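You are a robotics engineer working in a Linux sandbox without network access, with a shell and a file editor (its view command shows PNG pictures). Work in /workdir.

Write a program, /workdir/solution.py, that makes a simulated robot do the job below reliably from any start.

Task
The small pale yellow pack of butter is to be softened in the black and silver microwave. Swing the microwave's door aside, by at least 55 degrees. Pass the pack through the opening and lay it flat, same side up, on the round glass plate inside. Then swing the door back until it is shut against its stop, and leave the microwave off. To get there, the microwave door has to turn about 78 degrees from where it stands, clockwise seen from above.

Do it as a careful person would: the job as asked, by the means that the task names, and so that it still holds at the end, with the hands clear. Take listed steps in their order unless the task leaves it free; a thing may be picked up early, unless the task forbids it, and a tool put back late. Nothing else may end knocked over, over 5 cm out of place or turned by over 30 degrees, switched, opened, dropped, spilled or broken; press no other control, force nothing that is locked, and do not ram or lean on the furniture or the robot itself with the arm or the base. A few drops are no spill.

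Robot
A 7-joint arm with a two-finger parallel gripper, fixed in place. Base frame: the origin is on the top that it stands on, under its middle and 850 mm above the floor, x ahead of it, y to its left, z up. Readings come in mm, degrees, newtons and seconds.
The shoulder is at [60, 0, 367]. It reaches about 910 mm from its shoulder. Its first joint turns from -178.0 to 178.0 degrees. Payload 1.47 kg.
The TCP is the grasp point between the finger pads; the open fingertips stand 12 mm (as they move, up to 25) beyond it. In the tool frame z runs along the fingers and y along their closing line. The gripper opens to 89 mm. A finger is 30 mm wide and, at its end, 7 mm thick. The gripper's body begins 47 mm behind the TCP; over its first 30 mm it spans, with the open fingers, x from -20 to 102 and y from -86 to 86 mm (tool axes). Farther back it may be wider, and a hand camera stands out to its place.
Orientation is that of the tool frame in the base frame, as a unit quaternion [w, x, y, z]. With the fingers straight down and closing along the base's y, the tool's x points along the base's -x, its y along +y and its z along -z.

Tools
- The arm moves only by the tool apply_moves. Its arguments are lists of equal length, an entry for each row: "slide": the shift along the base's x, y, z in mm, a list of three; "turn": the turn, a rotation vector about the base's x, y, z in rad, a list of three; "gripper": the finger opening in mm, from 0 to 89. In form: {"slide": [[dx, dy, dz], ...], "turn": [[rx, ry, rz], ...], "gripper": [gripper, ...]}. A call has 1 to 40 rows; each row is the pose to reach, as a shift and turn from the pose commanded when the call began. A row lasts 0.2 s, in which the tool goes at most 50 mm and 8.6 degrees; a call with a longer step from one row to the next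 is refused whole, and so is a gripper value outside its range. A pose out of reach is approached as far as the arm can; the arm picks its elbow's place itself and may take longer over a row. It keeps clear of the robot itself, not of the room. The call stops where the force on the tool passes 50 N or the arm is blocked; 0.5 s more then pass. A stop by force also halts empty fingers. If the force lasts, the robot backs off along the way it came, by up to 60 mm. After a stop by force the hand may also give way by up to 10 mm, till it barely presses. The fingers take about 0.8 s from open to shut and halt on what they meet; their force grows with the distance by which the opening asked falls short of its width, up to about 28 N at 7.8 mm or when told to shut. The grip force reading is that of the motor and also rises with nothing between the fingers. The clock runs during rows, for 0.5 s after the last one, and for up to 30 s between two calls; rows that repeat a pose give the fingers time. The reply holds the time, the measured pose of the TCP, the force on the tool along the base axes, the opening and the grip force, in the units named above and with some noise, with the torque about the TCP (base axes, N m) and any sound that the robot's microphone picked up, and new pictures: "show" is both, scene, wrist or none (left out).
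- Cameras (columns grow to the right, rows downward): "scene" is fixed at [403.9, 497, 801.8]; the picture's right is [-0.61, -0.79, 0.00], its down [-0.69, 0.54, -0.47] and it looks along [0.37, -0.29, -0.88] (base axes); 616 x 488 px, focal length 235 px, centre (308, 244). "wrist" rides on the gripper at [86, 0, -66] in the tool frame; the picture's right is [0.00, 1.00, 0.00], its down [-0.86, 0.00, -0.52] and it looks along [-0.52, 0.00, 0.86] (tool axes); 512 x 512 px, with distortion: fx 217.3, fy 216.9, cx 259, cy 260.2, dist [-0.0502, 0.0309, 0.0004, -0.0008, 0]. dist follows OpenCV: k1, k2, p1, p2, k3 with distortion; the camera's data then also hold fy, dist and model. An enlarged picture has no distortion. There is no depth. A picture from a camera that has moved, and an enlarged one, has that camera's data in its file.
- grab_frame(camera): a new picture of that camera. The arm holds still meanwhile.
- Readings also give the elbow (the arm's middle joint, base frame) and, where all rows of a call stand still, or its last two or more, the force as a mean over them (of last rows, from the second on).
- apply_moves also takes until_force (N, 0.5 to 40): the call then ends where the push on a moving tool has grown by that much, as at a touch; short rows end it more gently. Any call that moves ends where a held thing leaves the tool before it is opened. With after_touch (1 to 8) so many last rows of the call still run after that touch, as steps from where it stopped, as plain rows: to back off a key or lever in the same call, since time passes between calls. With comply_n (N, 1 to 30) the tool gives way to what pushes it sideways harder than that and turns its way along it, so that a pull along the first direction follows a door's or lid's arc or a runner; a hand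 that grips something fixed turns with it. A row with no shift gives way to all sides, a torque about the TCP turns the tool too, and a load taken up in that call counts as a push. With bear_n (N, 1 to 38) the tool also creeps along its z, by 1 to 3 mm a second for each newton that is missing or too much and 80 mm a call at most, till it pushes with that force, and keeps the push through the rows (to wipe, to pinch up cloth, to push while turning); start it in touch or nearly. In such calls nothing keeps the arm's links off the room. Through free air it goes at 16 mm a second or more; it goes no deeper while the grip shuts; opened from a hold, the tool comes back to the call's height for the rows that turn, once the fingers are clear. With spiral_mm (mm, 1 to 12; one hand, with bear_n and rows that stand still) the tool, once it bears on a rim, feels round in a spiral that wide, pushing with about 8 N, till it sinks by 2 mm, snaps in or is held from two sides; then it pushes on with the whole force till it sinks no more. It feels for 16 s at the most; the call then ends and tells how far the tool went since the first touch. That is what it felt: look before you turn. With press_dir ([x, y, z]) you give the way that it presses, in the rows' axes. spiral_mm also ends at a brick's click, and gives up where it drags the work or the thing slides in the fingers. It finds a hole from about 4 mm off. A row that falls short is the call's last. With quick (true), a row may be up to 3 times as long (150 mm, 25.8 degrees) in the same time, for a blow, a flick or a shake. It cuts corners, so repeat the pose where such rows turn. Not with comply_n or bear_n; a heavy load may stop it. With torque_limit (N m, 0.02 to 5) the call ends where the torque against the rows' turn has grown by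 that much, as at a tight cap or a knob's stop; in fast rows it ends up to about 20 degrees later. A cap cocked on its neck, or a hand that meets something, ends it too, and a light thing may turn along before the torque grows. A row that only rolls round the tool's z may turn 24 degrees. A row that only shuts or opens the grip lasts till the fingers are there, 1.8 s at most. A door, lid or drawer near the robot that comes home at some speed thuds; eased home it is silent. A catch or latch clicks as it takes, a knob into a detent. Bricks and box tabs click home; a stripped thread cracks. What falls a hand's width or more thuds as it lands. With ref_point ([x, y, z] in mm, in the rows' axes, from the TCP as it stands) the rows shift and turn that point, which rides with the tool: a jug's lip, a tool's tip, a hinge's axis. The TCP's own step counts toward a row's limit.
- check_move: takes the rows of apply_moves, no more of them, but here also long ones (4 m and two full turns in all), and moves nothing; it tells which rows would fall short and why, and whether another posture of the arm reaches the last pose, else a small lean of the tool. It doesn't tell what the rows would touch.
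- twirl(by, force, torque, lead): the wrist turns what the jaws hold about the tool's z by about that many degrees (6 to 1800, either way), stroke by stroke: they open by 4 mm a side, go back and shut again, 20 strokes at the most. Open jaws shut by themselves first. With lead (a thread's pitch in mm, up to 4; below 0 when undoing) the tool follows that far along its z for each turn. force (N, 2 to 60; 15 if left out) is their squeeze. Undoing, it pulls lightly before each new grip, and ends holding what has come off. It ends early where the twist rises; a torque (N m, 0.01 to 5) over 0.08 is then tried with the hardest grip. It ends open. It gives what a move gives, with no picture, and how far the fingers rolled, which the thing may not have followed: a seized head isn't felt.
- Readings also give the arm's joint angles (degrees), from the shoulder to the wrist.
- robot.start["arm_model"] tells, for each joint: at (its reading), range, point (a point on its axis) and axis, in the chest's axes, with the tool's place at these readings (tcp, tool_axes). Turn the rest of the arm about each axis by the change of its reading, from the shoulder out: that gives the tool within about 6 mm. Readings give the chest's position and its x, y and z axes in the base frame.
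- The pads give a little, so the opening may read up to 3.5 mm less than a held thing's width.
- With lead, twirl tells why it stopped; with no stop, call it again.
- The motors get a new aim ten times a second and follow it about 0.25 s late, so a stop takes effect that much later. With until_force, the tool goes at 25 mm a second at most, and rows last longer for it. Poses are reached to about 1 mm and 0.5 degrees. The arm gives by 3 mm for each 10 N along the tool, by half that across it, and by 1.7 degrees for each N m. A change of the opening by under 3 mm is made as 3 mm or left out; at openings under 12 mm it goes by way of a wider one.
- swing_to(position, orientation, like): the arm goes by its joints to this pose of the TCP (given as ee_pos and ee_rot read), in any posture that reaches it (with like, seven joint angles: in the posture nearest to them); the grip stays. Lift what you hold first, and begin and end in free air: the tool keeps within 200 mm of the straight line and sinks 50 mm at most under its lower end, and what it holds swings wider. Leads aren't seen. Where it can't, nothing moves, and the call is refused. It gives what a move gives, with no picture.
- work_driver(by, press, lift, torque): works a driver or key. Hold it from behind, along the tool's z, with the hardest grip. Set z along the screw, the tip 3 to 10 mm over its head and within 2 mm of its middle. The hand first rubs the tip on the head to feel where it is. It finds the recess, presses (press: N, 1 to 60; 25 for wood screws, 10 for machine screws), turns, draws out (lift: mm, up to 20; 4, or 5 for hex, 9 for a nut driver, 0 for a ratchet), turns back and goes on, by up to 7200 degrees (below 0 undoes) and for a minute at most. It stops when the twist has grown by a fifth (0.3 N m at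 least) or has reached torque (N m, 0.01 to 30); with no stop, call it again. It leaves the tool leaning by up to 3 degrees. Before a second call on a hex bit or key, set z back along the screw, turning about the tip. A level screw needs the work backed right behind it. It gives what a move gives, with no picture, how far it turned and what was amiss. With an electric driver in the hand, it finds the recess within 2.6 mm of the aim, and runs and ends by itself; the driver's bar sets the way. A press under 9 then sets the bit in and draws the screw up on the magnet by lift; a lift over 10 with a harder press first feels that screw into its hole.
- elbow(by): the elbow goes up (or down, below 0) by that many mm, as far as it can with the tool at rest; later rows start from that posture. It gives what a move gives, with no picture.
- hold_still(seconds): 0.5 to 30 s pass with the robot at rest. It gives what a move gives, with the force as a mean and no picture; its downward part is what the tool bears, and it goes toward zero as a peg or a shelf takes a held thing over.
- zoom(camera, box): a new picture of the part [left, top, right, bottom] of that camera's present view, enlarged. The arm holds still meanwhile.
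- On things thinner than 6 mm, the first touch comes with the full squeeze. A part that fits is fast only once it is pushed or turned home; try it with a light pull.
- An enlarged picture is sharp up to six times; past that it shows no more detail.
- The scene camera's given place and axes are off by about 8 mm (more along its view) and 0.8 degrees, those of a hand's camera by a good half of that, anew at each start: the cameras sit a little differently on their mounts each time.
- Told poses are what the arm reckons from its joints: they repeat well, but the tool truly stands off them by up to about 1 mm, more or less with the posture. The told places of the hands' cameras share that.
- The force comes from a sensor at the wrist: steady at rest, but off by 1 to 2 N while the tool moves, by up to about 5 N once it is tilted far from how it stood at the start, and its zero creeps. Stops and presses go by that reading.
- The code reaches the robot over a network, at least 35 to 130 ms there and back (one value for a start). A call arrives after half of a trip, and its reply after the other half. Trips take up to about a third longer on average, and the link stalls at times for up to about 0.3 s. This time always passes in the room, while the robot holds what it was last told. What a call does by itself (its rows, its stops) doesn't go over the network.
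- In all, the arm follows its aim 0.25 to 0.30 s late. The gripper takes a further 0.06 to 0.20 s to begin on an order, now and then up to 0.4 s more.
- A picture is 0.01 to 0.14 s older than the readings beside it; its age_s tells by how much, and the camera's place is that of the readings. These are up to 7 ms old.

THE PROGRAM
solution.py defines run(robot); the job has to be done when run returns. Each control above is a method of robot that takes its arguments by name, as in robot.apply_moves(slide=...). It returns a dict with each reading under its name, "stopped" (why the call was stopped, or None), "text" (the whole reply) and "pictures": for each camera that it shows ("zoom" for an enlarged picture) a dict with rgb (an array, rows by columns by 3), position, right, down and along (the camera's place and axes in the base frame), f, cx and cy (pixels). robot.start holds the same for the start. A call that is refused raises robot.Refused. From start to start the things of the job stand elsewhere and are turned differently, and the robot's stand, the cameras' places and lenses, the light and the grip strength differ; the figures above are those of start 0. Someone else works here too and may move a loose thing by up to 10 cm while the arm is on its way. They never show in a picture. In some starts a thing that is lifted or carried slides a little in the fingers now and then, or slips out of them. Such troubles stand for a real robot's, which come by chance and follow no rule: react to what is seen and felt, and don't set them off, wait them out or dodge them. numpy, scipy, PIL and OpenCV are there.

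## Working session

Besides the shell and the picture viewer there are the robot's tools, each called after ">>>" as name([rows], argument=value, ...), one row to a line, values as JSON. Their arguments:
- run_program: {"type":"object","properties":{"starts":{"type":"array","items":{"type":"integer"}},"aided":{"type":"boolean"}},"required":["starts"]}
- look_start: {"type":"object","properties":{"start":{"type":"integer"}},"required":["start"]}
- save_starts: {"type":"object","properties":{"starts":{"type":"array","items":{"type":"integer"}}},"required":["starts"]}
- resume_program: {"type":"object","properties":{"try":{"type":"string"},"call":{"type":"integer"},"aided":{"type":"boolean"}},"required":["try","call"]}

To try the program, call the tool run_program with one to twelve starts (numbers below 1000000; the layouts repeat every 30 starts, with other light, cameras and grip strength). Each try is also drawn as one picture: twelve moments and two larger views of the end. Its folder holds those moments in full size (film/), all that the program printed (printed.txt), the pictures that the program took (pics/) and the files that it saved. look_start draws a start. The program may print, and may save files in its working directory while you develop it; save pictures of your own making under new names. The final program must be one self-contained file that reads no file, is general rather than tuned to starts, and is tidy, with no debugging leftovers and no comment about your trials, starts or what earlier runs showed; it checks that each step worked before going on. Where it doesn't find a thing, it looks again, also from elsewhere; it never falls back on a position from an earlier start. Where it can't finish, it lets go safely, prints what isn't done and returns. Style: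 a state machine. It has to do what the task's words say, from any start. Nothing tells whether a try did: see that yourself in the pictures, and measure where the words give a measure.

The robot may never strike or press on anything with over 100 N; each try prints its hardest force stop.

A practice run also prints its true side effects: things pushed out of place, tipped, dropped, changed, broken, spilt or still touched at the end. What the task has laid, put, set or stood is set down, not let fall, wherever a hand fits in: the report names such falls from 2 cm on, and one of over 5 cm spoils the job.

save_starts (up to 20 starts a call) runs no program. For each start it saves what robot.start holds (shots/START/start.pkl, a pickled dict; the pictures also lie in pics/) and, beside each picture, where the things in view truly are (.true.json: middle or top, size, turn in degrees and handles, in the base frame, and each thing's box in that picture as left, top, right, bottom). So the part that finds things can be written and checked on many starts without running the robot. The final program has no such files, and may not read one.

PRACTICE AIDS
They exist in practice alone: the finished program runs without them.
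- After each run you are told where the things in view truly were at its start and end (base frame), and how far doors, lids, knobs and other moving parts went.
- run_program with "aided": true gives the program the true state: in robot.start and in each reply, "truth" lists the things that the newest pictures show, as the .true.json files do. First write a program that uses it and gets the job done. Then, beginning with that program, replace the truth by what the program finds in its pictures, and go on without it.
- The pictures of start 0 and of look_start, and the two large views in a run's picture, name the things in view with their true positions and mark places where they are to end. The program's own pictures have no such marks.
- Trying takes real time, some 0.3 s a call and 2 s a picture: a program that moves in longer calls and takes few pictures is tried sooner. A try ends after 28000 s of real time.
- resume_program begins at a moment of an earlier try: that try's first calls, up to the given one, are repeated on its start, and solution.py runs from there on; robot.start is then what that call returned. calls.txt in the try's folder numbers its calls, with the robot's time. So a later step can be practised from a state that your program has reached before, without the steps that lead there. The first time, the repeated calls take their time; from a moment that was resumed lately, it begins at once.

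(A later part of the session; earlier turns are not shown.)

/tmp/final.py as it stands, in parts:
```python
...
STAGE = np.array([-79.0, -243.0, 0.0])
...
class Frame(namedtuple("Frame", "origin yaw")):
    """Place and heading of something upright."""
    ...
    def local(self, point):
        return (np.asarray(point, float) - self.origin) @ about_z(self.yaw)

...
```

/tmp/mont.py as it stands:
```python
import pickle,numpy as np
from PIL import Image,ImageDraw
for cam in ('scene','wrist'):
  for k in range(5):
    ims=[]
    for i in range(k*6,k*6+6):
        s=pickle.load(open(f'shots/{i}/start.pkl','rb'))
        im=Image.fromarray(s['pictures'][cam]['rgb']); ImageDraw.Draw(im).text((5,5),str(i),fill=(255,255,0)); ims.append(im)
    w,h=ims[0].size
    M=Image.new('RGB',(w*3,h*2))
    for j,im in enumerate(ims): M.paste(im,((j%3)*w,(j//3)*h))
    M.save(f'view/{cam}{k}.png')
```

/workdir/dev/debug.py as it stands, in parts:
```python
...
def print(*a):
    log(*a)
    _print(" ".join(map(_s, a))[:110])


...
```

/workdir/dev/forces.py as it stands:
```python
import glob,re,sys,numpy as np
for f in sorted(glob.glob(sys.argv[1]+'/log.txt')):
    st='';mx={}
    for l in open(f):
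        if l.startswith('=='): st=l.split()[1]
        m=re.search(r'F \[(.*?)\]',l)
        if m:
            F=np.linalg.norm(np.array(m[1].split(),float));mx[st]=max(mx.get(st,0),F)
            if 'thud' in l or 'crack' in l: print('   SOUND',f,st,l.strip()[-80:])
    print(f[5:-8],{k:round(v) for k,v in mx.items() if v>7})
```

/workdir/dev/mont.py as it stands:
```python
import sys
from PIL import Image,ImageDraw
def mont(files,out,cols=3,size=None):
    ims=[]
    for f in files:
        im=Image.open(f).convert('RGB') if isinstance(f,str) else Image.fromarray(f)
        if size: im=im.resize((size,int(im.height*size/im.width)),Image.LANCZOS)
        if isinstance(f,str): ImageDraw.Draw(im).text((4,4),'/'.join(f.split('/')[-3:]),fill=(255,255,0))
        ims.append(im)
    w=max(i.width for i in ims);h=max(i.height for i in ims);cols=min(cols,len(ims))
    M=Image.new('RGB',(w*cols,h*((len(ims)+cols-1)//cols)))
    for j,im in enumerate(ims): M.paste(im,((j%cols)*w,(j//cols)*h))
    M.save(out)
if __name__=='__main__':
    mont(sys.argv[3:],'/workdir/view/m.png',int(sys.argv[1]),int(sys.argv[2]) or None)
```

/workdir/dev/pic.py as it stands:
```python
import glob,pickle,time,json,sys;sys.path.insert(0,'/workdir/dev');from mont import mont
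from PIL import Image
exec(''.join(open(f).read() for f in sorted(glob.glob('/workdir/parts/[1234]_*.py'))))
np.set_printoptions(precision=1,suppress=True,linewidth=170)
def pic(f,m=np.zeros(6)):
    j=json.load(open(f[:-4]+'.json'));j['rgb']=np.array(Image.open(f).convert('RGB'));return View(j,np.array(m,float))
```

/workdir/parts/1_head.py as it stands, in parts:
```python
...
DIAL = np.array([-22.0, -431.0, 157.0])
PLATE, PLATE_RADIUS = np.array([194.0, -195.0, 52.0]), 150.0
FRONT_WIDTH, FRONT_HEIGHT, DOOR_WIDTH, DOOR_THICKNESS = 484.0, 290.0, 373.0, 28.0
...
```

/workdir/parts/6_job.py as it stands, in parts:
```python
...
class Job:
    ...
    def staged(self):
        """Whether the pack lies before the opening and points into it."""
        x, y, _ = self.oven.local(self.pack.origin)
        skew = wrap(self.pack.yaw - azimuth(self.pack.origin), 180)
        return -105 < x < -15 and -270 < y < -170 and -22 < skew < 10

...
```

>>> run_program(starts=[117,118,119,120,121,122,123,124,125,126])

```text
start 117: the program ran to its end; ended at 174 s after 83 calls; force stops 0; side effects: none; picture: runs/023_start117/film.png
truly, at the start (base frame, mm): microwave door middle [668.0, 406.0, 151.0], turned to 0.0 degrees (shut 0.0, open 100.0); butter pack middle [448.0, -13.0, 20.0], turned 150.0 degrees; microwave time dial middle [643.0, 162.0, 157.0], turned to -0.0 degrees (shut 0.0, open 330.0); sandwich press plate middle [320.0, -233.0, 93.0], turned to -0.0 degrees (shut 0.0, open 100.0); sandwich press middle [320.0, -256.0, 34.0], turned -180.0 degrees; microwave start button middle [652.0, 140.0, 49.0], slid to -0.0 (shut 0.0, open 2.0); rice cooker heat dial middle [737.0, -137.0, 52.0], turned to 210.0 degrees (shut 210.0, open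 0.0); microwave stop button middle [652.0, 184.0, 49.0], slid to -0.0 (shut 0.0, open 2.0); rice cooker lid middle [829.0, -229.0, 215.0], turned -135.0 degrees; sandwich press plug middle [520.0, -480.0, 170.0], turned -180.0 degrees
truly, at the end (base frame, mm): microwave door middle [668.0, 406.0, 151.0], turned to 0.0 degrees (shut 0.0, open 100.0); butter pack middle [831.0, 402.0, 72.0], turned -158.0 degrees; microwave time dial middle [643.0, 162.0, 157.0], turned to -0.0 degrees (shut 0.0, open 330.0); microwave stop button middle [652.0, 184.0, 49.0], slid to -0.0 (shut 0.0, open 2.0); microwave start button middle [652.0, 140.0, 49.0], slid to -0.0 (shut 0.0, open 2.0)
truly, parts that move: microwave door turns from 0 (shut) to 100 (open) degrees: 0 at the start, 0 to 77.8 on the way, 0 at the end; microwave time dial turns from 0 (shut) to 330 (open) degrees: -0 at the start, -0 to -0 on the way, -0 at the end; sandwich press plate turns from 0 (shut) to 100 (open) degrees: -0 at the start, -0 to -0 on the way, -0 at the end; microwave start button slides from 0 (shut) to 2 (open) mm: -0 at the start, -0 to -0 on the way, -0 at the end; rice cooker heat dial turns from 210 (shut) to 0 (open) degrees: 210 at the start, 210 to 210 on the way, 210 at the end; microwave stop button slides from 0 (shut) to 2 (open) mm: -0 at the start, -0 to -0 on the way, -0 at the end; microwave turntable turns from 0 (shut) to 90 (open) degrees: 0 at the start, -0.2 to 0 on the way, -0.2 at the end; odds unit top drawer slides from 0 (shut) to 410 (open) mm: 0 at the start, 0 to 0 on the way, 0 at the end
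find drag find pick stage regrip lay check [-5.4  5.   0. ]

start 118: the program ran to its end; ended at 138 s after 67 calls; force stops 0; side effects: none; picture: runs/023_start118/film.png
truly, at the start (base frame, mm): microwave door middle [760.0, -185.0, 151.0], turned to 0.0 degrees (shut 0.0, open 100.0); butter pack middle [326.0, -357.0, 20.0], turned -148.0 degrees
truly, at the end (base frame, mm): microwave door middle [760.0, -185.0, 151.0], turned to 0.0 degrees (shut 0.0, open 100.0); microwave time dial middle [569.0, -340.0, 157.0], turned to -0.0 degrees (shut 0.0, open 330.0); microwave stop button middle [591.0, -331.0, 49.0], slid to -0.0 (shut 0.0, open 2.0); microwave start button middle [559.0, -362.0, 49.0], slid to -0.0 (shut 0.0, open 2.0)
truly, parts that move: microwave door turns from 0 (shut) to 100 (open) degrees: 0 at the start, 0 to 77.4 on the way, 0 at the end; microwave time dial turns from 0 (shut) to 330 (open) degrees: -0 at the start, -0 to -0 on the way, -0 at the end; microwave stop button slides from 0 (shut) to 2 (open) mm: -0 at the start, -0 to -0 on the way, -0 at the end; microwave start button slides from 0 (shut) to 2 (open) mm: -0 at the start, -0 to -0 on the way, -0 at the end; microwave turntable turns from 0 (shut) to 90 (open) degrees: 0 at the start, 0 to 0 on the way, -0 at the end; rice cooker heat dial turns from 210 (shut) to 0 (open) degrees: 210 at the start, 210 to 210 on the way, 210 at the end; sandwich press plate turns from 0 (shut) to 100 (open) degrees: -0 at the start, -0 to -0 on the way, -0 at the end; sandwich press switch turns from -7 (shut) to 7 (open) degrees: -7 at the start, -7 to -7 on the way, -7 at the end
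find pick stage regrip lay check [-10.2   4.   -0. ]

start 119: the program ran to its end; ended at 132 s after 67 calls; force stops 0; side effects: none; picture: runs/023_start119/film.png
truly, at the start (base frame, mm): microwave door middle [668.0, 406.0, 151.0], turned to 0.0 degrees (shut 0.0, open 100.0); butter pack middle [504.0, 82.0, 20.0], turned 32.0 degrees; microwave plate top [848.0, 398.0, 52.0], turned -90.0 degrees; microwave time dial middle [643.0, 162.0, 157.0], turned to -0.0 degrees (shut 0.0, open 330.0); microwave stop button middle [652.0, 184.0, 49.0], slid to -0.0 (shut 0.0, open 2.0); microwave start button middle [652.0, 140.0, 49.0], slid to -0.0 (shut 0.0, open 2.0)
truly, at the end (base frame, mm): microwave door middle [668.0, 406.0, 151.0], turned to 0.0 degrees (shut 0.0, open 100.0); butter pack middle [834.0, 400.0, 72.0], turned 21.0 degrees; microwave time dial middle [643.0, 162.0, 157.0], turned to -0.0 degrees (shut 0.0, open 330.0); microwave stop button middle [652.0, 184.0, 49.0], slid to -0.0 (shut 0.0, open 2.0); microwave start button middle [652.0, 140.0, 49.0], slid to -0.0 (shut 0.0, open 2.0)
truly, parts that move: microwave door turns from 0 (shut) to 100 (open) degrees: 0 at the start, 0 to 77.9 on the way, 0 at the end; microwave time dial turns from 0 (shut) to 330 (open) degrees: -0 at the start, -0 to -0 on the way, -0 at the end; microwave stop button slides from 0 (shut) to 2 (open) mm: -0 at the start, -0 to -0 on the way, -0 at the end; microwave start button slides from 0 (shut) to 2 (open) mm: -0 at the start, -0 to -0 on the way, -0 at the end; microwave turntable turns from 0 (shut) to 90 (open) degrees: 0 at the start, 0 to 0 on the way, 0 at the end; odds unit top drawer slides from 0 (shut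) to 410 (open) mm: 0 at the start, 0 to 0 on the way, 0 at the end; rice cooker heat dial turns from 210 (shut) to 0 (open) degrees: 210 at the start, 210 to 210 on the way, 210 at the end; sandwich press plate turns from 0 (shut) to 100 (open) degrees: -0 at the start, -0 to -0 on the way, -0 at the end
find pick stage regrip lay check [-13.6  -0.4   0. ]

start 120: the program ran to its end; ended at 157 s after 83 calls; force stops 0; side effects: none; picture: runs/023_start120/film.png
truly, at the start (base frame, mm): microwave door middle [668.0, 406.0, 151.0], turned to 0.0 degrees (shut 0.0, open 100.0); butter pack middle [478.0, 23.0, 20.0], turned 0.0 degrees
truly, at the end (base frame, mm): microwave door middle [668.0, 406.0, 151.0], turned to -0.0 degrees (shut 0.0, open 100.0); microwave time dial middle [643.0, 162.0, 157.0], turned to -0.0 degrees (shut 0.0, open 330.0); microwave stop button middle [652.0, 184.0, 49.0], slid to -0.0 (shut 0.0, open 2.0); microwave start button middle [652.0, 140.0, 49.0], slid to -0.0 (shut 0.0, open 2.0)
truly, parts that move: microwave door turns from 0 (shut) to 100 (open) degrees: 0 at the start, 0 to 78.1 on the way, -0 at the end; microwave time dial turns from 0 (shut) to 330 (open) degrees: -0 at the start, -0 to -0 on the way, -0 at the end; microwave stop button slides from 0 (shut) to 2 (open) mm: -0 at the start, -0 to -0 on the way, -0 at the end; microwave start button slides from 0 (shut) to 2 (open) mm: -0 at the start, -0 to -0 on the way, -0 at the end; microwave turntable turns from 0 (shut) to 90 (open) degrees: 0 at the start, -0.1 to 0 on the way, -0.1 at the end; odds unit top drawer slides from 0 (shut) to 410 (open) mm: 0 at the start, 0 to 0 on the way, 0 at the end; rice cooker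 heat dial turns from 210 (shut) to 0 (open) degrees: 210 at the start, 210 to 210 on the way, 210 at the end; sandwich press plate turns from 0 (shut) to 100 (open) degrees: -0 at the start, -0 to -0 on the way, -0 at the end
lay_pack: stopped in row 7: the held thing left the tool; the commanded pose is now the measured one
lay_pack: stopped in row 8: the held thing left the tool; the commanded pose is now the measured one
find pick stage regrip lay recover check regrip lay recover check regrip lay check [-13.4  -0.6   0. ]

start 121: the program ran to its end; ended at 133 s after 67 calls; force stops 0; side effects: none; picture: runs/023_start121/film.png
truly, at the start (base frame, mm): microwave door middle [668.0, 406.0, 151.0], turned to 0.0 degrees (shut 0.0, open 100.0); butter pack middle [436.0, 70.0, 20.0], turned -119.0 degrees; microwave time dial middle [643.0, 162.0, 157.0], turned to -0.0 degrees (shut 0.0, open 330.0); microwave start button middle [652.0, 140.0, 49.0], slid to -0.0 (shut 0.0, open 2.0); microwave stop button middle [652.0, 184.0, 49.0], slid to -0.0 (shut 0.0, open 2.0); sandwich press plate middle [320.0, -233.0, 93.0], turned to -0.0 degrees (shut 0.0, open 100.0); rice cooker heat dial middle [737.0, -137.0, 52.0], turned to 210.0 degrees (shut 210.0, open 0.0); sandwich press middle [320.0, -256.0, 34.0], turned -180.0 degrees
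truly, at the end (base frame, mm): microwave door middle [668.0, 406.0, 151.0], turned to 0.0 degrees (shut 0.0, open 100.0); butter pack middle [833.0, 399.0, 72.0], turned -159.0 degrees; microwave time dial middle [643.0, 162.0, 157.0], turned to -0.0 degrees (shut 0.0, open 330.0); microwave stop button middle [652.0, 184.0, 49.0], slid to -0.0 (shut 0.0, open 2.0); microwave start button middle [652.0, 140.0, 49.0], slid to -0.0 (shut 0.0, open 2.0)
truly, parts that move: microwave door turns from 0 (shut) to 100 (open) degrees: 0 at the start, 0 to 78.3 on the way, 0 at the end; microwave time dial turns from 0 (shut) to 330 (open) degrees: -0 at the start, -0 to -0 on the way, -0 at the end; microwave start button slides from 0 (shut) to 2 (open) mm: -0 at the start, -0 to -0 on the way, -0 at the end; microwave stop button slides from 0 (shut) to 2 (open) mm: -0 at the start, -0 to -0 on the way, -0 at the end; sandwich press plate turns from 0 (shut) to 100 (open) degrees: -0 at the start, -0 to -0 on the way, -0 at the end; rice cooker heat dial turns from 210 (shut) to 0 (open) degrees: 210 at the start, 210 to 210 on the way, 210 at the end; microwave turntable turns from 0 (shut) to 90 (open) degrees: 0 at the start, 0 to 0.1 on the way, 0.1 at the end; odds unit top drawer slides from 0 (shut) to 410 (open) mm: 0 at the start, 0 to 0 on the way, 0 at the end
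find pick stage regrip lay check [-14.8  -1.6   0. ]

start 122: the program ran to its end; ended at 147 s after 75 calls; force stops 0; side effects: none; picture: runs/023_start122/film.png
truly, at the start (base frame, mm): microwave door middle [668.0, 406.0, 151.0], turned to 0.0 degrees (shut 0.0, open 100.0); butter pack middle [453.0, 12.0, 20.0], turned -165.0 degrees; microwave time dial middle [643.0, 162.0, 157.0], turned to -0.0 degrees (shut 0.0, open 330.0); microwave start button middle [652.0, 140.0, 49.0], slid to -0.0 (shut 0.0, open 2.0); microwave stop button middle [652.0, 184.0, 49.0], slid to -0.0 (shut 0.0, open 2.0); sandwich press plate middle [320.0, -233.0, 93.0], turned to -0.0 degrees (shut 0.0, open 100.0); rice cooker heat dial middle [737.0, -137.0, 52.0], turned to 210.0 degrees (shut 210.0, open 0.0)
truly, at the end (base frame, mm): microwave door middle [668.0, 406.0, 151.0], turned to 0.0 degrees (shut 0.0, open 100.0); butter pack middle [832.0, 402.0, 72.0], turned -159.0 degrees; microwave time dial middle [643.0, 162.0, 157.0], turned to -0.0 degrees (shut 0.0, open 330.0); microwave stop button middle [652.0, 184.0, 49.0], slid to -0.0 (shut 0.0, open 2.0); microwave start button middle [652.0, 140.0, 49.0], slid to -0.0 (shut 0.0, open 2.0)
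truly, parts that move: microwave door turns from 0 (shut) to 100 (open) degrees: 0 at the start, 0 to 77.9 on the way, 0 at the end; microwave time dial turns from 0 (shut) to 330 (open) degrees: -0 at the start, -0 to -0 on the way, -0 at the end; microwave start button slides from 0 (shut) to 2 (open) mm: -0 at the start, -0 to -0 on the way, -0 at the end; microwave stop button slides from 0 (shut) to 2 (open) mm: -0 at the start, -0 to -0 on the way, -0 at the end; sandwich press plate turns from 0 (shut) to 100 (open) degrees: -0 at the start, -0 to -0 on the way, -0 at the end; rice cooker heat dial turns from 210 (shut) to 0 (open) degrees: 210 at the start, 210 to 210 on the way, 210 at the end; microwave turntable turns from 0 (shut) to 90 (open) degrees: 0 at the start, 0 to 0 on the way, -0 at the end; odds unit top drawer slides from 0 (shut) to 410 (open) mm: 0 at the start, 0 to 0 on the way, 0 at the end
lay_pack: stopped in row 5: the held thing left the tool; the commanded pose is now the measured one
find pick stage regrip lay recover check regrip lay check [-8.   2.4  0. ]

start 123: the program ran to its end; ended at 174 s after 83 calls; force stops 0; side effects: none; picture: runs/023_start123/film.png
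truly, at the start (base frame, mm): microwave door middle [760.0, -185.0, 151.0], turned to 0.0 degrees (shut 0.0, open 100.0); butter pack middle [298.0, -459.0, 20.0], turned 48.0 degrees; microwave time dial middle [569.0, -340.0, 157.0], turned to -0.0 degrees (shut 0.0, open 330.0); microwave start button middle [559.0, -362.0, 49.0], slid to -0.0 (shut 0.0, open 2.0); microwave stop button middle [591.0, -331.0, 49.0], slid to -0.0 (shut 0.0, open 2.0); sandwich press plate middle [62.0, -391.0, 93.0], turned to -0.0 degrees (shut 0.0, open 100.0); sandwich press switch middle [64.0, -233.0, 28.0], turned to -7.0 degrees (shut -7.0, open 7.0)
truly, at the end (base frame, mm): microwave door middle [760.0, -185.0, 151.0], turned to 0.0 degrees (shut 0.0, open 100.0); microwave time dial middle [569.0, -340.0, 157.0], turned to -0.0 degrees (shut 0.0, open 330.0); microwave stop button middle [591.0, -331.0, 49.0], slid to -0.0 (shut 0.0, open 2.0); microwave start button middle [559.0, -362.0, 49.0], slid to -0.0 (shut 0.0, open 2.0)
truly, parts that move: microwave door turns from 0 (shut) to 100 (open) degrees: 0 at the start, 0 to 78 on the way, 0 at the end; microwave time dial turns from 0 (shut) to 330 (open) degrees: -0 at the start, -0 to -0 on the way, -0 at the end; microwave start button slides from 0 (shut) to 2 (open) mm: -0 at the start, -0 to -0 on the way, -0 at the end; microwave stop button slides from 0 (shut) to 2 (open) mm: -0 at the start, -0 to -0 on the way, -0 at the end; sandwich press plate turns from 0 (shut) to 100 (open) degrees: -0 at the start, -0 to -0 on the way, -0 at the end; sandwich press switch turns from -7 (shut) to 7 (open) degrees: -7 at the start, -7 to -7 on the way, -7 at the end; microwave turntable turns from 0 (shut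) to 90 (open) degrees: 0 at the start, 0 to 0 on the way, -0 at the end; rice cooker heat dial turns from 210 (shut) to 0 (open) degrees: 210 at the start, 210 to 210 on the way, 210 at the end
find drag find pick stage regrip lay check [-10.2   1.1   0. ]

start 124: the program ran to its end; ended at 170 s after 82 calls; force stops 0; side effects: none; picture: runs/023_start124/film.png
truly, at the start (base frame, mm): microwave door middle [406.0, -668.0, 151.0], turned to 0.0 degrees (shut 0.0, open 100.0); butter pack middle [57.0, -286.0, 20.0], turned 33.0 degrees; microwave time dial middle [162.0, -643.0, 157.0], turned to -0.0 degrees (shut 0.0, open 330.0); microwave start button middle [140.0, -652.0, 49.0], slid to -0.0 (shut 0.0, open 2.0); microwave stop button middle [184.0, -652.0, 49.0], slid to -0.0 (shut 0.0, open 2.0)
truly, at the end (base frame, mm): microwave door middle [406.0, -668.0, 151.0], turned to 0.0 degrees (shut 0.0, open 100.0); microwave time dial middle [162.0, -643.0, 157.0], turned to -0.0 degrees (shut 0.0, open 330.0); microwave stop button middle [184.0, -652.0, 49.0], slid to -0.0 (shut 0.0, open 2.0); microwave start button middle [140.0, -652.0, 49.0], slid to -0.0 (shut 0.0, open 2.0)
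truly, parts that move: microwave door turns from 0 (shut) to 100 (open) degrees: 0 at the start, 0 to 77.7 on the way, 0 at the end; microwave time dial turns from 0 (shut) to 330 (open) degrees: -0 at the start, -0 to -0 on the way, -0 at the end; microwave start button slides from 0 (shut) to 2 (open) mm: -0 at the start, -0 to -0 on the way, -0 at the end; microwave stop button slides from 0 (shut) to 2 (open) mm: -0 at the start, -0 to -0 on the way, -0 at the end; microwave turntable turns from 0 (shut) to 90 (open) degrees: 0 at the start, 0 to 0 on the way, 0 at the end; rice cooker heat dial turns from 210 (shut) to 0 (open) degrees: 210 at the start, 210 to 210 on the way, 210 at the end; sandwich press plate turns from 0 (shut) to 100 (open) degrees: -0 at the start, -0 to -0 on the way, -0 at the end; sandwich press switch turns from -7 (shut) to 7 (open) degrees: -7 at the start, -7 to -7 on the way, -7 at the end
lay_pack: stopped in row 6: the held thing left the tool; the commanded pose is now the measured one
find pick stage regrip lay recover check free regrip lay check [-44.4  -9.9   0. ]

start 125: the program ran to its end; ended at 166 s after 83 calls; force stops 0; side effects: none; picture: runs/023_start125/film.png
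truly, at the start (base frame, mm): microwave door middle [668.0, 406.0, 151.0], turned to 0.0 degrees (shut 0.0, open 100.0); butter pack middle [495.0, 50.0, 20.0], turned -143.0 degrees; sandwich press plate middle [320.0, -233.0, 93.0], turned to -0.0 degrees (shut 0.0, open 100.0); microwave time dial middle [643.0, 162.0, 157.0], turned to -0.0 degrees (shut 0.0, open 330.0); sandwich press switch middle [210.0, -119.0, 28.0], turned to -7.0 degrees (shut -7.0, open 7.0); sandwich press middle [320.0, -256.0, 34.0], turned -180.0 degrees; microwave start button middle [652.0, 140.0, 49.0], slid to -0.0 (shut 0.0, open 2.0)
truly, at the end (base frame, mm): microwave door middle [668.0, 406.0, 151.0], turned to 0.0 degrees (shut 0.0, open 100.0); butter pack middle [835.0, 400.0, 72.0], turned -159.0 degrees; microwave time dial middle [643.0, 162.0, 157.0], turned to -0.0 degrees (shut 0.0, open 330.0); microwave stop button middle [652.0, 184.0, 49.0], slid to -0.0 (shut 0.0, open 2.0); microwave start button middle [652.0, 140.0, 49.0], slid to -0.0 (shut 0.0, open 2.0)
truly, parts that move: microwave door turns from 0 (shut) to 100 (open) degrees: 0 at the start, 0 to 77.8 on the way, 0 at the end; sandwich press plate turns from 0 (shut) to 100 (open) degrees: -0 at the start, -0 to -0 on the way, -0 at the end; microwave time dial turns from 0 (shut) to 330 (open) degrees: -0 at the start, -0 to -0 on the way, -0 at the end; sandwich press switch turns from -7 (shut) to 7 (open) degrees: -7 at the start, -7 to -7 on the way, -7 at the end; microwave start button slides from 0 (shut) to 2 (open) mm: -0 at the start, -0 to -0 on the way, -0 at the end; microwave stop button slides from 0 (shut) to 2 (open) mm: -0 at the start, -0 to -0 on the way, -0 at the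 end; microwave turntable turns from 0 (shut) to 90 (open) degrees: 0 at the start, -0.1 to 0 on the way, -0 at the end; odds unit top drawer slides from 0 (shut) to 410 (open) mm: 0 at the start, 0 to 0 on the way, 0 at the end
find pick find pick stage regrip lay check [-11.4   0.4  -0. ]

start 126: the program ran to its end; ended at 226 s after 121 calls; force stops 0; side effects: none; picture: runs/023_start126/film.png
truly, at the start (base frame, mm): microwave door middle [668.0, 406.0, 151.0], turned to 0.0 degrees (shut 0.0, open 100.0); butter pack middle [384.0, -46.0, 20.0], turned 45.0 degrees; sandwich press plate middle [320.0, -233.0, 93.0], turned to -0.0 degrees (shut 0.0, open 100.0); sandwich press middle [320.0, -256.0, 34.0], turned -180.0 degrees; microwave time dial middle [643.0, 162.0, 157.0], turned to -0.0 degrees (shut 0.0, open 330.0); sandwich press switch middle [210.0, -119.0, 28.0], turned to -7.0 degrees (shut -7.0, open 7.0); rice cooker heat dial middle [737.0, -137.0, 52.0], turned to 210.0 degrees (shut 210.0, open 0.0); sandwich press plug middle [520.0, -480.0, 170.0], turned -180.0 degrees; rice cooker lid middle [829.0, -229.0, 215.0], turned -135.0 degrees; microwave start button middle [652.0, 140.0, 49.0], slid to -0.0 (shut 0.0, open 2.0); sandwich press cord middle [458.0, -433.0, 32.0]; microwave stop button middle [652.0, 184.0, 49.0], slid to -0.0 (shut 0.0, open 2.0)
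truly, at the end (base frame, mm): microwave door middle [668.0, 406.0, 151.0], turned to 0.0 degrees (shut 0.0, open 100.0); butter pack middle [833.0, 403.0, 72.0], turned 22.0 degrees; microwave time dial middle [643.0, 162.0, 157.0], turned to -0.0 degrees (shut 0.0, open 330.0); microwave stop button middle [652.0, 184.0, 49.0], slid to -0.0 (shut 0.0, open 2.0); microwave start button middle [652.0, 140.0, 49.0], slid to -0.0 (shut 0.0, open 2.0)
truly, parts that move: microwave door turns from 0 (shut) to 100 (open) degrees: 0 at the start, 0 to 78.3 on the way, 0 at the end; sandwich press plate turns from 0 (shut) to 100 (open) degrees: -0 at the start, -0 to -0 on the way, -0 at the end; microwave time dial turns from 0 (shut) to 330 (open) degrees: -0 at the start, -0 to -0 on the way, -0 at the end; sandwich press switch turns from -7 (shut) to 7 (open) degrees: -7 at the start, -7 to -7 on the way, -7 at the end; rice cooker heat dial turns from 210 (shut) to 0 (open) degrees: 210 at the start, 210 to 210 on the way, 210 at the end; microwave start button slides from 0 (shut) to 2 (open) mm: -0 at the start, -0 to -0 on the way, -0 at the end; microwave stop button slides from 0 (shut) to 2 (open) mm: -0 at the start, -0 to -0 on the way, -0 at the end; microwave turntable turns from 0 (shut) to 90 (open) degrees: 0 at the start, 0 to 0.1 on the way, 0.1 at the end
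lay_pack: stopped in row 6: the held thing left the tool; the commanded pose is now the measured one
find drag find pick stage regrip find pick find regrip lay recover check regrip lay check [-16.4  -1.    0. ]
```

```bash
cd /workdir; sed -n '/== stage_pack/,/== close_door/p' runs/023_start124/log.txt | cut -c1-150; echo ------; sed -n '/== stage_pack/,/== lay_pack/p' runs/023_start126/log.txt | cut -c1-150; python3 dev/forces.py 'runs/023*'; ls runs/023_start124/pics | grep wrist.png | tail -7; ls runs/023_start126/pics | grep wrist.png | tail -18 | tr '\n' ' '
```

```text
== stage_pack
    79.9 [ 351.6 -575.    38.2] F [0.9 0.2 0.1] g 62.90 18.30 [-50  60 -19  78  23  46 -13]  
    81.0 [ 350.8 -575.7   38. ] F [-0.4  1.1  2.8] g 62.90 18.30 [-50  60 -19  78  23  46 -13]  stopped in row 3: the force on the tool changed by as 
    82.2 [ 350.7 -575.5   38. ] F [-0.1 -0.1  0.1] g 88.40 0.00 [-50  60 -19  78  23  46 -13]  
== regrip_pack
    85.6 [ 322.1 -518.3   80.2] F [-0.1  0.3  0.1] g 88.40 0.10 [-88  60  28 128   6 -60 -29]  
found 1 z0 0.99 (342 -557 117)
    89.7 [ 332.2 -534.8   32.1] F [-0.1  0.2  0.3] g 88.40 0.10 [-86  69  26 118   3 -60 -29]  
    91.5 [ 332.1 -534.3   32.5] F [ 0.5 -0.4  1. ] g 62.90 20.60 [-86  69  26 118   3 -60 -29]  
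== lay_pack
    93.8 [ 383.6 -592.4   96.6] F [-0.3  0.1 -2.5] g 62.90 20.50 [-74  63  28 104  32 -51 -36]  
    96.1 [ 383.2 -638.8   98.9] F [-0.1  0.3 -0.1] g 56.40 0.00 [-72  65  24  94  32 -44 -38]  stopped in row 6: the held thing left the tool; the com
lay_pack: stopped in row 6: the held thing left the tool; the commanded pose is now the measured one
== recover
    97.3 [ 383.5 -638.5   98.9] F [-0.1  0.2  0.3] g 88.40 0.00 [-72  65  24  94  32 -43 -38]  
== check_pack
    98.5 [ 362.8 -568.5  129.9] F [ 0.1 -0.2  0. ] g 88.40 0.00 [-77  55  30 115  31 -53 -33]  
found 1 z0 0.59 (384 -641 102)
leaning 0.71 (386 -643 -75)
found 1 z52 0.45 (288 -710 91)
== free_pack
    100.6 [ 370.7 -581.6  109.6] F [ 0.1 -0.2  0.6] g 88.40 0.00 [-74  65  27 107  24 -63 -29]  
    104.8 [ 385.  -638.4   48.7] F [-0.1  0.3  0. ] g 88.40 0.00 [-70  79  23  84  22 -54 -31]  
    106.6 [ 384.7 -638.2   48.8] F [-0.3  0.7  0.3] g 63.70 20.50 [-70  79  23  84  22 -54 -31]  
    109.2 [ 350.9 -574.    44.1] F [-0.3  0.3 -2.3] g 63.20 19.40 [-70  53  13 109  27 -20 -31]  
    112.0 [ 351.5 -574.2   28.1] F [ 0.1  0.2 -1.5] g 62.90 19.40 [-70  56  14 108  26 -22 -31]  stopped in row 11: the force on the tool changed by a
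    113.3 [ 351.3 -574.4   28.1] F [-0.3  0.1  0.1] g 88.40 0.00 [-70  56  14 108  26 -22 -31]  
== regrip_pack
    115.6 [ 317.5 -507.1   80.6] F [0.  0.3 0.3] g 88.40 0.10 [-86  58  25 130   5 -61 -25]  
found 1 z0 0.94 (352 -572 116)
    119.4 [ 341.4 -550.6   31. ] F [-0.2  0.1  0.2] g 88.40 0.00 [-81  69  22 114   6 -58 -25]  
    121.1 [ 341.1 -550.6   31.4] F [-0.2  0.1 -0.1] g 62.90 20.00 [-81  69  22 114   6 -58 -25]  
== lay_pack
    123.2 [ 383.1 -593.1   97.1] F [-0.3 -0.1 -2.1] g 62.90 20.80 [-71  62  24 104  31 -49 -31]  
    126.2 [ 384.7 -652.    98.5] F [-0.1  0.3 -2.5] g 62.90 20.20 [-69  65  19  91  32 -40 -34]  
    128.3 [ 384.9 -780.5   97.7] F [-0.1 -0.1 -2.4] g 62.90 20.60 [-56  87 -16  43  49  -6 -26]  
    130.1 [ 384.1 -781.    93. ] F [ 0.2 -0.5 -0.8] g 62.90 20.50 [-56  88 -17  42  48  -6 -25]  stopped in row 6: the force on the tool changed by as
    131.5 [ 384.1 -781.    93.1] F [-0.1  0.1  0.1] g 88.90 0.10 [-56  88 -18  42  48  -6 -24]  
== check_pack
    134.1 [ 363.9 -568.   128.3] F [-0.1  0.3  0.2] g 88.90 0.10 [-77  55  30 114  31 -53 -34]  
found 1 z0 0.27 (242 -728 129)
leaning 0.20 (325 -638 -102)
found 1 z52 0.77 (390 -802 109)
    137.2 [ 300.5 -479.6  201.6] F [0. 0. 0.] g 88.90 0.00 [-91  19  36 142  35 -22 -35]  
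    139.6 [ 300.  -428.4  379.7] F [-0.2 -0.1 -0.2] g 88.90 0.10 [ -8  -8 -50 117  -8  59   6]  
    141.4 [ 300.6 -428.9  379.9] F [-0.2  0.   0.4] g 88.90 0.10 [-60  -5   0 117   0  58   0]  
== close_door
------
== stage_pack
    111.4 [574.  351.8  37.2] F [ 0.2 -0.2  0. ] g 62.90 22.60 [32 54  2 87 -3 39  2]  
    112.7 [574.5 351.9  37. ] F [ 0.1 -0.5 -0.4] g 62.90 22.80 [32 54  2 87 -3 39  2]  stopped in row 4: the force on the tool changed by as much as w
    114.7 [573.3 351.7  36. ] F [ 0.7 -0.3  0.2] g 88.40 0.00 [32 54  2 86 -3 39  2]  
== regrip_pack
    117.4 [521.4 317.   81.4] F [ 0.2 -0.3 -2.5] g 88.40 0.10 [ 38  53  -4 132   0 -62   4]  
found 1 z0 0.97 (548 334 34)
    119.3 [479.  300.8 200.1] F [ 0.2 -0.7 -2.1] g 88.40 0.00 [ 40  13  -4 149  -2 -22   2]  
    121.1 [429.1 302.1 380.1] F [ 0.3  0.  -0.5] g 88.40 0.20 [ 44  -8  -4 120  -1  58   1]  
    122.0 [429.1 302.  379.8] F [ 0.3 -0.3 -0.9] g 88.40 0.10 [ 44  -8  -4 120   0  58   0]  
== find_pack
    122.8 [429.  302.  379.6] F [ 0.4 -0.4 -0.9] g 88.40 0.00 [ 44  -8  -4 120   0  58   0]  
    124.4 [414.5 302.2 254. ] F [ 0.2 -0.4 -0.9] g 88.40 0.10 [ 43  -7  -3 147   0  15   0]  
    126.0 [352.9 259.5 254.9] F [ 0.4 -0.4 -1.4] g 88.40 0.00 [ 74 -26 -38 159 -39  22  28]  
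    128.4 [402.8 187.1 254.7] F [ 0.3 -0.3 -1.1] g 88.40 0.00 [ -3 -26  38 159  38  21 -27]  
    130.0 [465.8 227.9 254.3] F [ 0.4 -0.2 -1.1] g 88.40 0.10 [ 29  -7   1 147   0  16   0]  
found 4 z0 0.87 (548 333 34)
room 36.70
== pick_pack
    138.0 [547.7 332.8 299.9] F [ 0.1 -0.4  0. ] g 88.40 0.10 [32 24  3 89 -2 67  1]  
    139.4 [547.7 333.2 158.2] F [-0.1  0.2  0.2] g 88.40 0.10 [33 34  1 98 -1 48  0]  
    143.0 [547.4 332.9  83.3] F [-0.2 -0.1  0.1] g 88.40 0.00 [33 43  1 98 -1 39  1]  
found 1 z0 0.39 (578 178 71)
    146.2 [546.9 333.5 318.9] F [ 0.1 -0.1  0. ] g 88.40 0.10 [32 24  2 87 -1 69  1]  
    148.3 [429.2 301.6 380.5] F [ 0.2 -0.2 -0.6] g 88.40 0.10 [ 34  -8   5 119   1  58  -1]  
    149.2 [429.2 301.5 380.4] F [ 0.1 -0.2 -0.6] g 88.40 0.00 [ 34  -8   5 119   1  58  -1]  
== find_pack
    150.0 [429.2 301.5 380.4] F [ 0.2 -0.2 -0.6] g 88.40 0.10 [ 34  -8   5 119   1  58  -1]  
    151.6 [415.  302.1 254.1] F [-0.1 -0.5 -0.9] g 88.40 0.00 [ 34  -6   6 147   3  15  -2]  
    153.2 [353.4 259.3 254.1] F [ 0.2 -0.7 -1.3] g 88.40 0.10 [ 75 -26 -39 159 -39  22  28]  
    155.6 [403.4 186.6 254.6] F [ 0.1 -0.2 -1. ] g 88.40 0.00 [ -3 -26  38 159  37  21 -27]  
    157.2 [466.1 228.2 254.7] F [ 0.3 -0.3 -1. ] g 88.40 0.10 [ 29  -7   0 147   0  15   1]  
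found 4 z0 0.84 (599 407 34)
== regrip_pack
    162.5 [547.1 370.   80.8] F [ 0.2 -0.3 -2.4] g 88.40 0.10 [ 44  55  -5 122   4 -54   5]  
found 1 z0 0.88 (598 408 33)
    166.0 [577.8 393.9  31.4] F [ 0.5 -0.7 -2.2] g 88.40 0.00 [ 44  67  -5 107   6 -51   5]  
    167.8 [577.7 393.8  31.7] F [-2.  -1.9  3.5] g 62.90 26.70 [ 44  67  -5 107   6 -51   5]  
== lay_pack
023_start117 {'open_door': 10, 'drag_pack': 9, 'close_door': 7}
023_start118 {}
023_start119 {}
023_start120 {'close_door': 13}
023_start121 {}
023_start122 {'close_door': 7}
023_start123 {'drag_pack': 8}
023_start124 {'close_door': 9}
023_start125 {}
023_start126 {'open_door': 8, 'drag_pack': 8}
039_wrist.png
045_wrist.png
054_wrist.png
063_wrist.png
073_wrist.png
085_wrist.png
101_wrist.png
058_wrist.png 060_wrist.png 065_wrist.png 075_wrist.png 082_wrist.png 084_wrist.png 086_wrist.png 088_wrist.png 093_wrist.png 100_wrist.png 102_wrist.png 105_wrist.png 107_wrist.png 109_wrist.png 116_wrist.png 118_wrist.png 129_wrist.png 145_wrist.png 
```

```bash
cd /workdir && python3 dev/mont.py 3 400 runs/023_start124/pics/{063,073,085}_wrist.png runs/023_start126/pics/{093,107,145}_wrist.png; sed -i 's/^PLATE, PLATE_RADIUS = np.array(\[194.0, -195.0, 52.0\]), 150.0/PLATE = np.array([194.0, -195.0, 52.0])/' parts/1_head.py; grep -n "^PLATE" parts/1_head.py; cat parts/*.py dev/debug.py > solution.py
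```

```text
21:PLATE = np.array([194.0, -195.0, 52.0])
```

View /workdir/view/m.png

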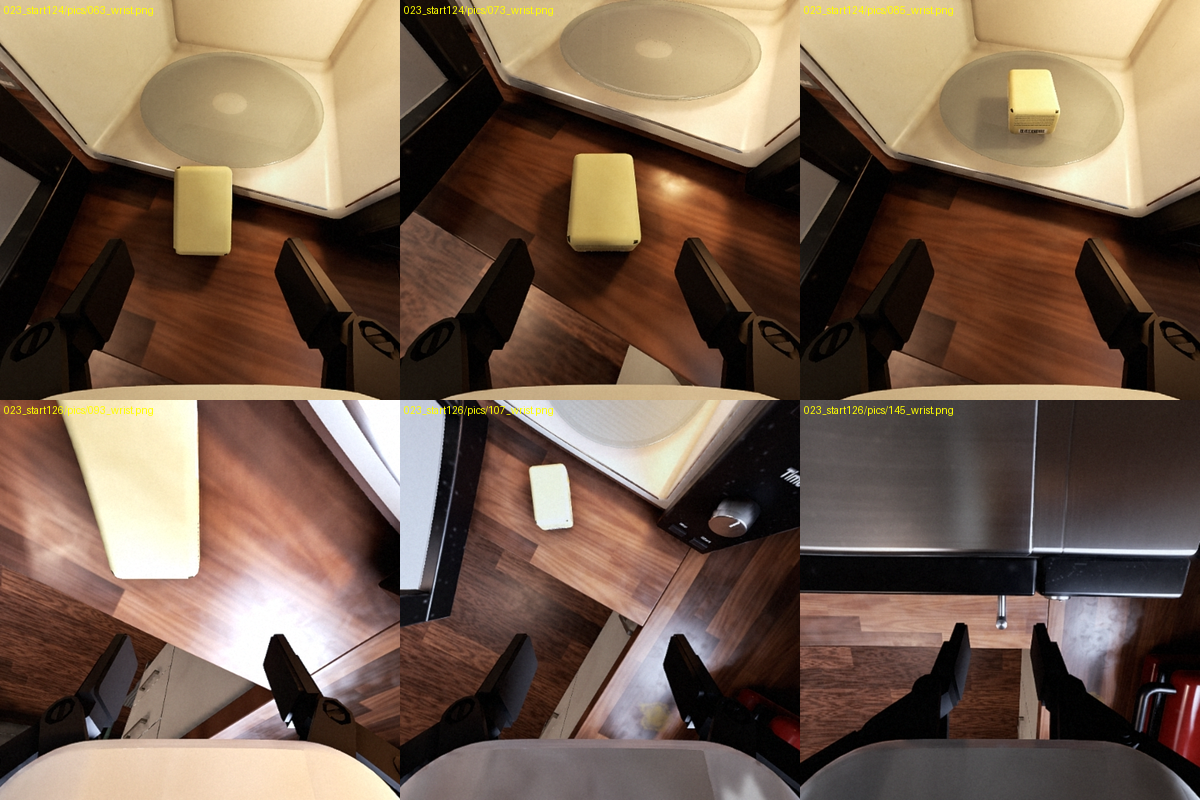

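```bash
cd /workdir && sed -n '/== drag_pack/,/== stage_pack/p' runs/023_start126/log.txt | tail -14 | cut -c1-130; cat > dev/staged.py <<'EOF'
exec(open('/workdir/dev/pic.py').read())
import re
out=[]
for f in sorted(glob.glob(sys.argv[1]+'/log.txt')):
    log=open(f).read();m=re.search(r'oven \((\S+) (\S+) (\S+)\)',log)
    if not m: continue
    oven=Frame(np.array([float(m[1]),float(m[2]),0]),float(m[3]))
    for m in re.finditer(r'== stage_pack\n((?:    .*\n)+)== regrip_pack\n(?:    .*\n)+(?:sight|found 1 z0) (\S+) \((\S+) (\S+) (\S+)\)',log):
        z=float(re.findall(r'\[(.*?)\] F',m[1])[-1].split()[2])
        p=np.array([float(m[3]),float(m[4]),0]);d=oven.local(p)-STAGE
        out.append('%s %.0f %.0f z%.0f'%(f.split('start')[1][:-8],d[0],d[1],z))
print(' | '.join(out))
EOF
python3 dev/staged.py 'runs/02[1-9]*'
```

```text
    82.0 [488.3  74.9 266.7] F [ 0.4  0.  -0.5] g 88.70 0.10 [ 10 -10   0 143   0  34   0]  
    83.5 [414.   68.8 266.2] F [ 0.4 -0.2 -0.4] g 88.70 0.00 [-20 -30  32 156  25  39 -19]  
    84.5 [418.8 -15.2 266.5] F [-0.2 -0.1 -0.5] g 88.70 0.00 [-29 -29  27 156  21  39 -16]  
    85.9 [494.  -10.7 265.7] F [-0.2  0.3 -0.6] g 88.70 0.10 [ -1 -10   0 143   0  34   0]  
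found 4 z0 0.95 (501 23 34)
room 18.00
== pick_pack
    93.9 [500.7  23.7 300.4] F [ 0.3 -0.1 -0.4] g 88.70 0.00 [  3  -4   0 126   0  58 -31]  
    95.3 [501.2  22.9 157.7] F [ 0.4 -0.2  0. ] g 88.70 0.00 [  3  12   0 134   0  35 -31]  
    98.9 [499.9  23.4  82.6] F [-0.1  0.  -0.2] g 88.70 0.00 [  3  23   0 135   0  23 -31]  
found 1 z0 0.73 (501 23 32)
    102.1 [501.1  23.3  28.3] F [ 0.3  0.  -0.2] g 88.70 0.10 [  4  33   0 132   0  15 -29]  
    104.0 [500.7  22.5  28.7] F [0.2 0.2 0.8] g 63.60 26.10 [  3  32   0 133   0  15 -29]  
== stage_pack
100 0 -2 z28 | 101 1 0 z28 | 103 -0 1 z28 | 104 -2 2 z28 | 105 -2 2 z29 | 106 6 3 z37 | 97 -2 -2 z28 | 98 -0 -2 z29 | 99 0 0 z29 | 107 -1 -2 z27 | 108 1 -2 z29 | 109 -5 0 z28 | 110 -1 -2 z28 | 111 -1 -1 z28 | 112 0 2 z29 | 113 2 -1 z28 | 114 -2 -0 z29 | 115 -1 0 z32 | 116 2 0 z29 | 117 2 -2 z28 | 118 2 0 z29 | 119 -1 -1 z28 | 120 1 -1 z28 | 121 0 0 z28 | 122 -1 -1 z28 | 123 -1 -1 z29 | 124 -16 -9 z38 | 125 1 -2 z29 | 126 -27 -17 z36
```

```bash
cd /workdir && sed -i 's/return -105 < x < -15 and -270 < y < -170/return -115 < x < -15 and -275 < y < -170/' parts/6_job.py && cat parts/*.py dev/debug.py > solution.py && grep -n "115 < x" solution.py
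```

```text
870:        return -115 < x < -15 and -275 < y < -170 and -22 < skew < 10
```

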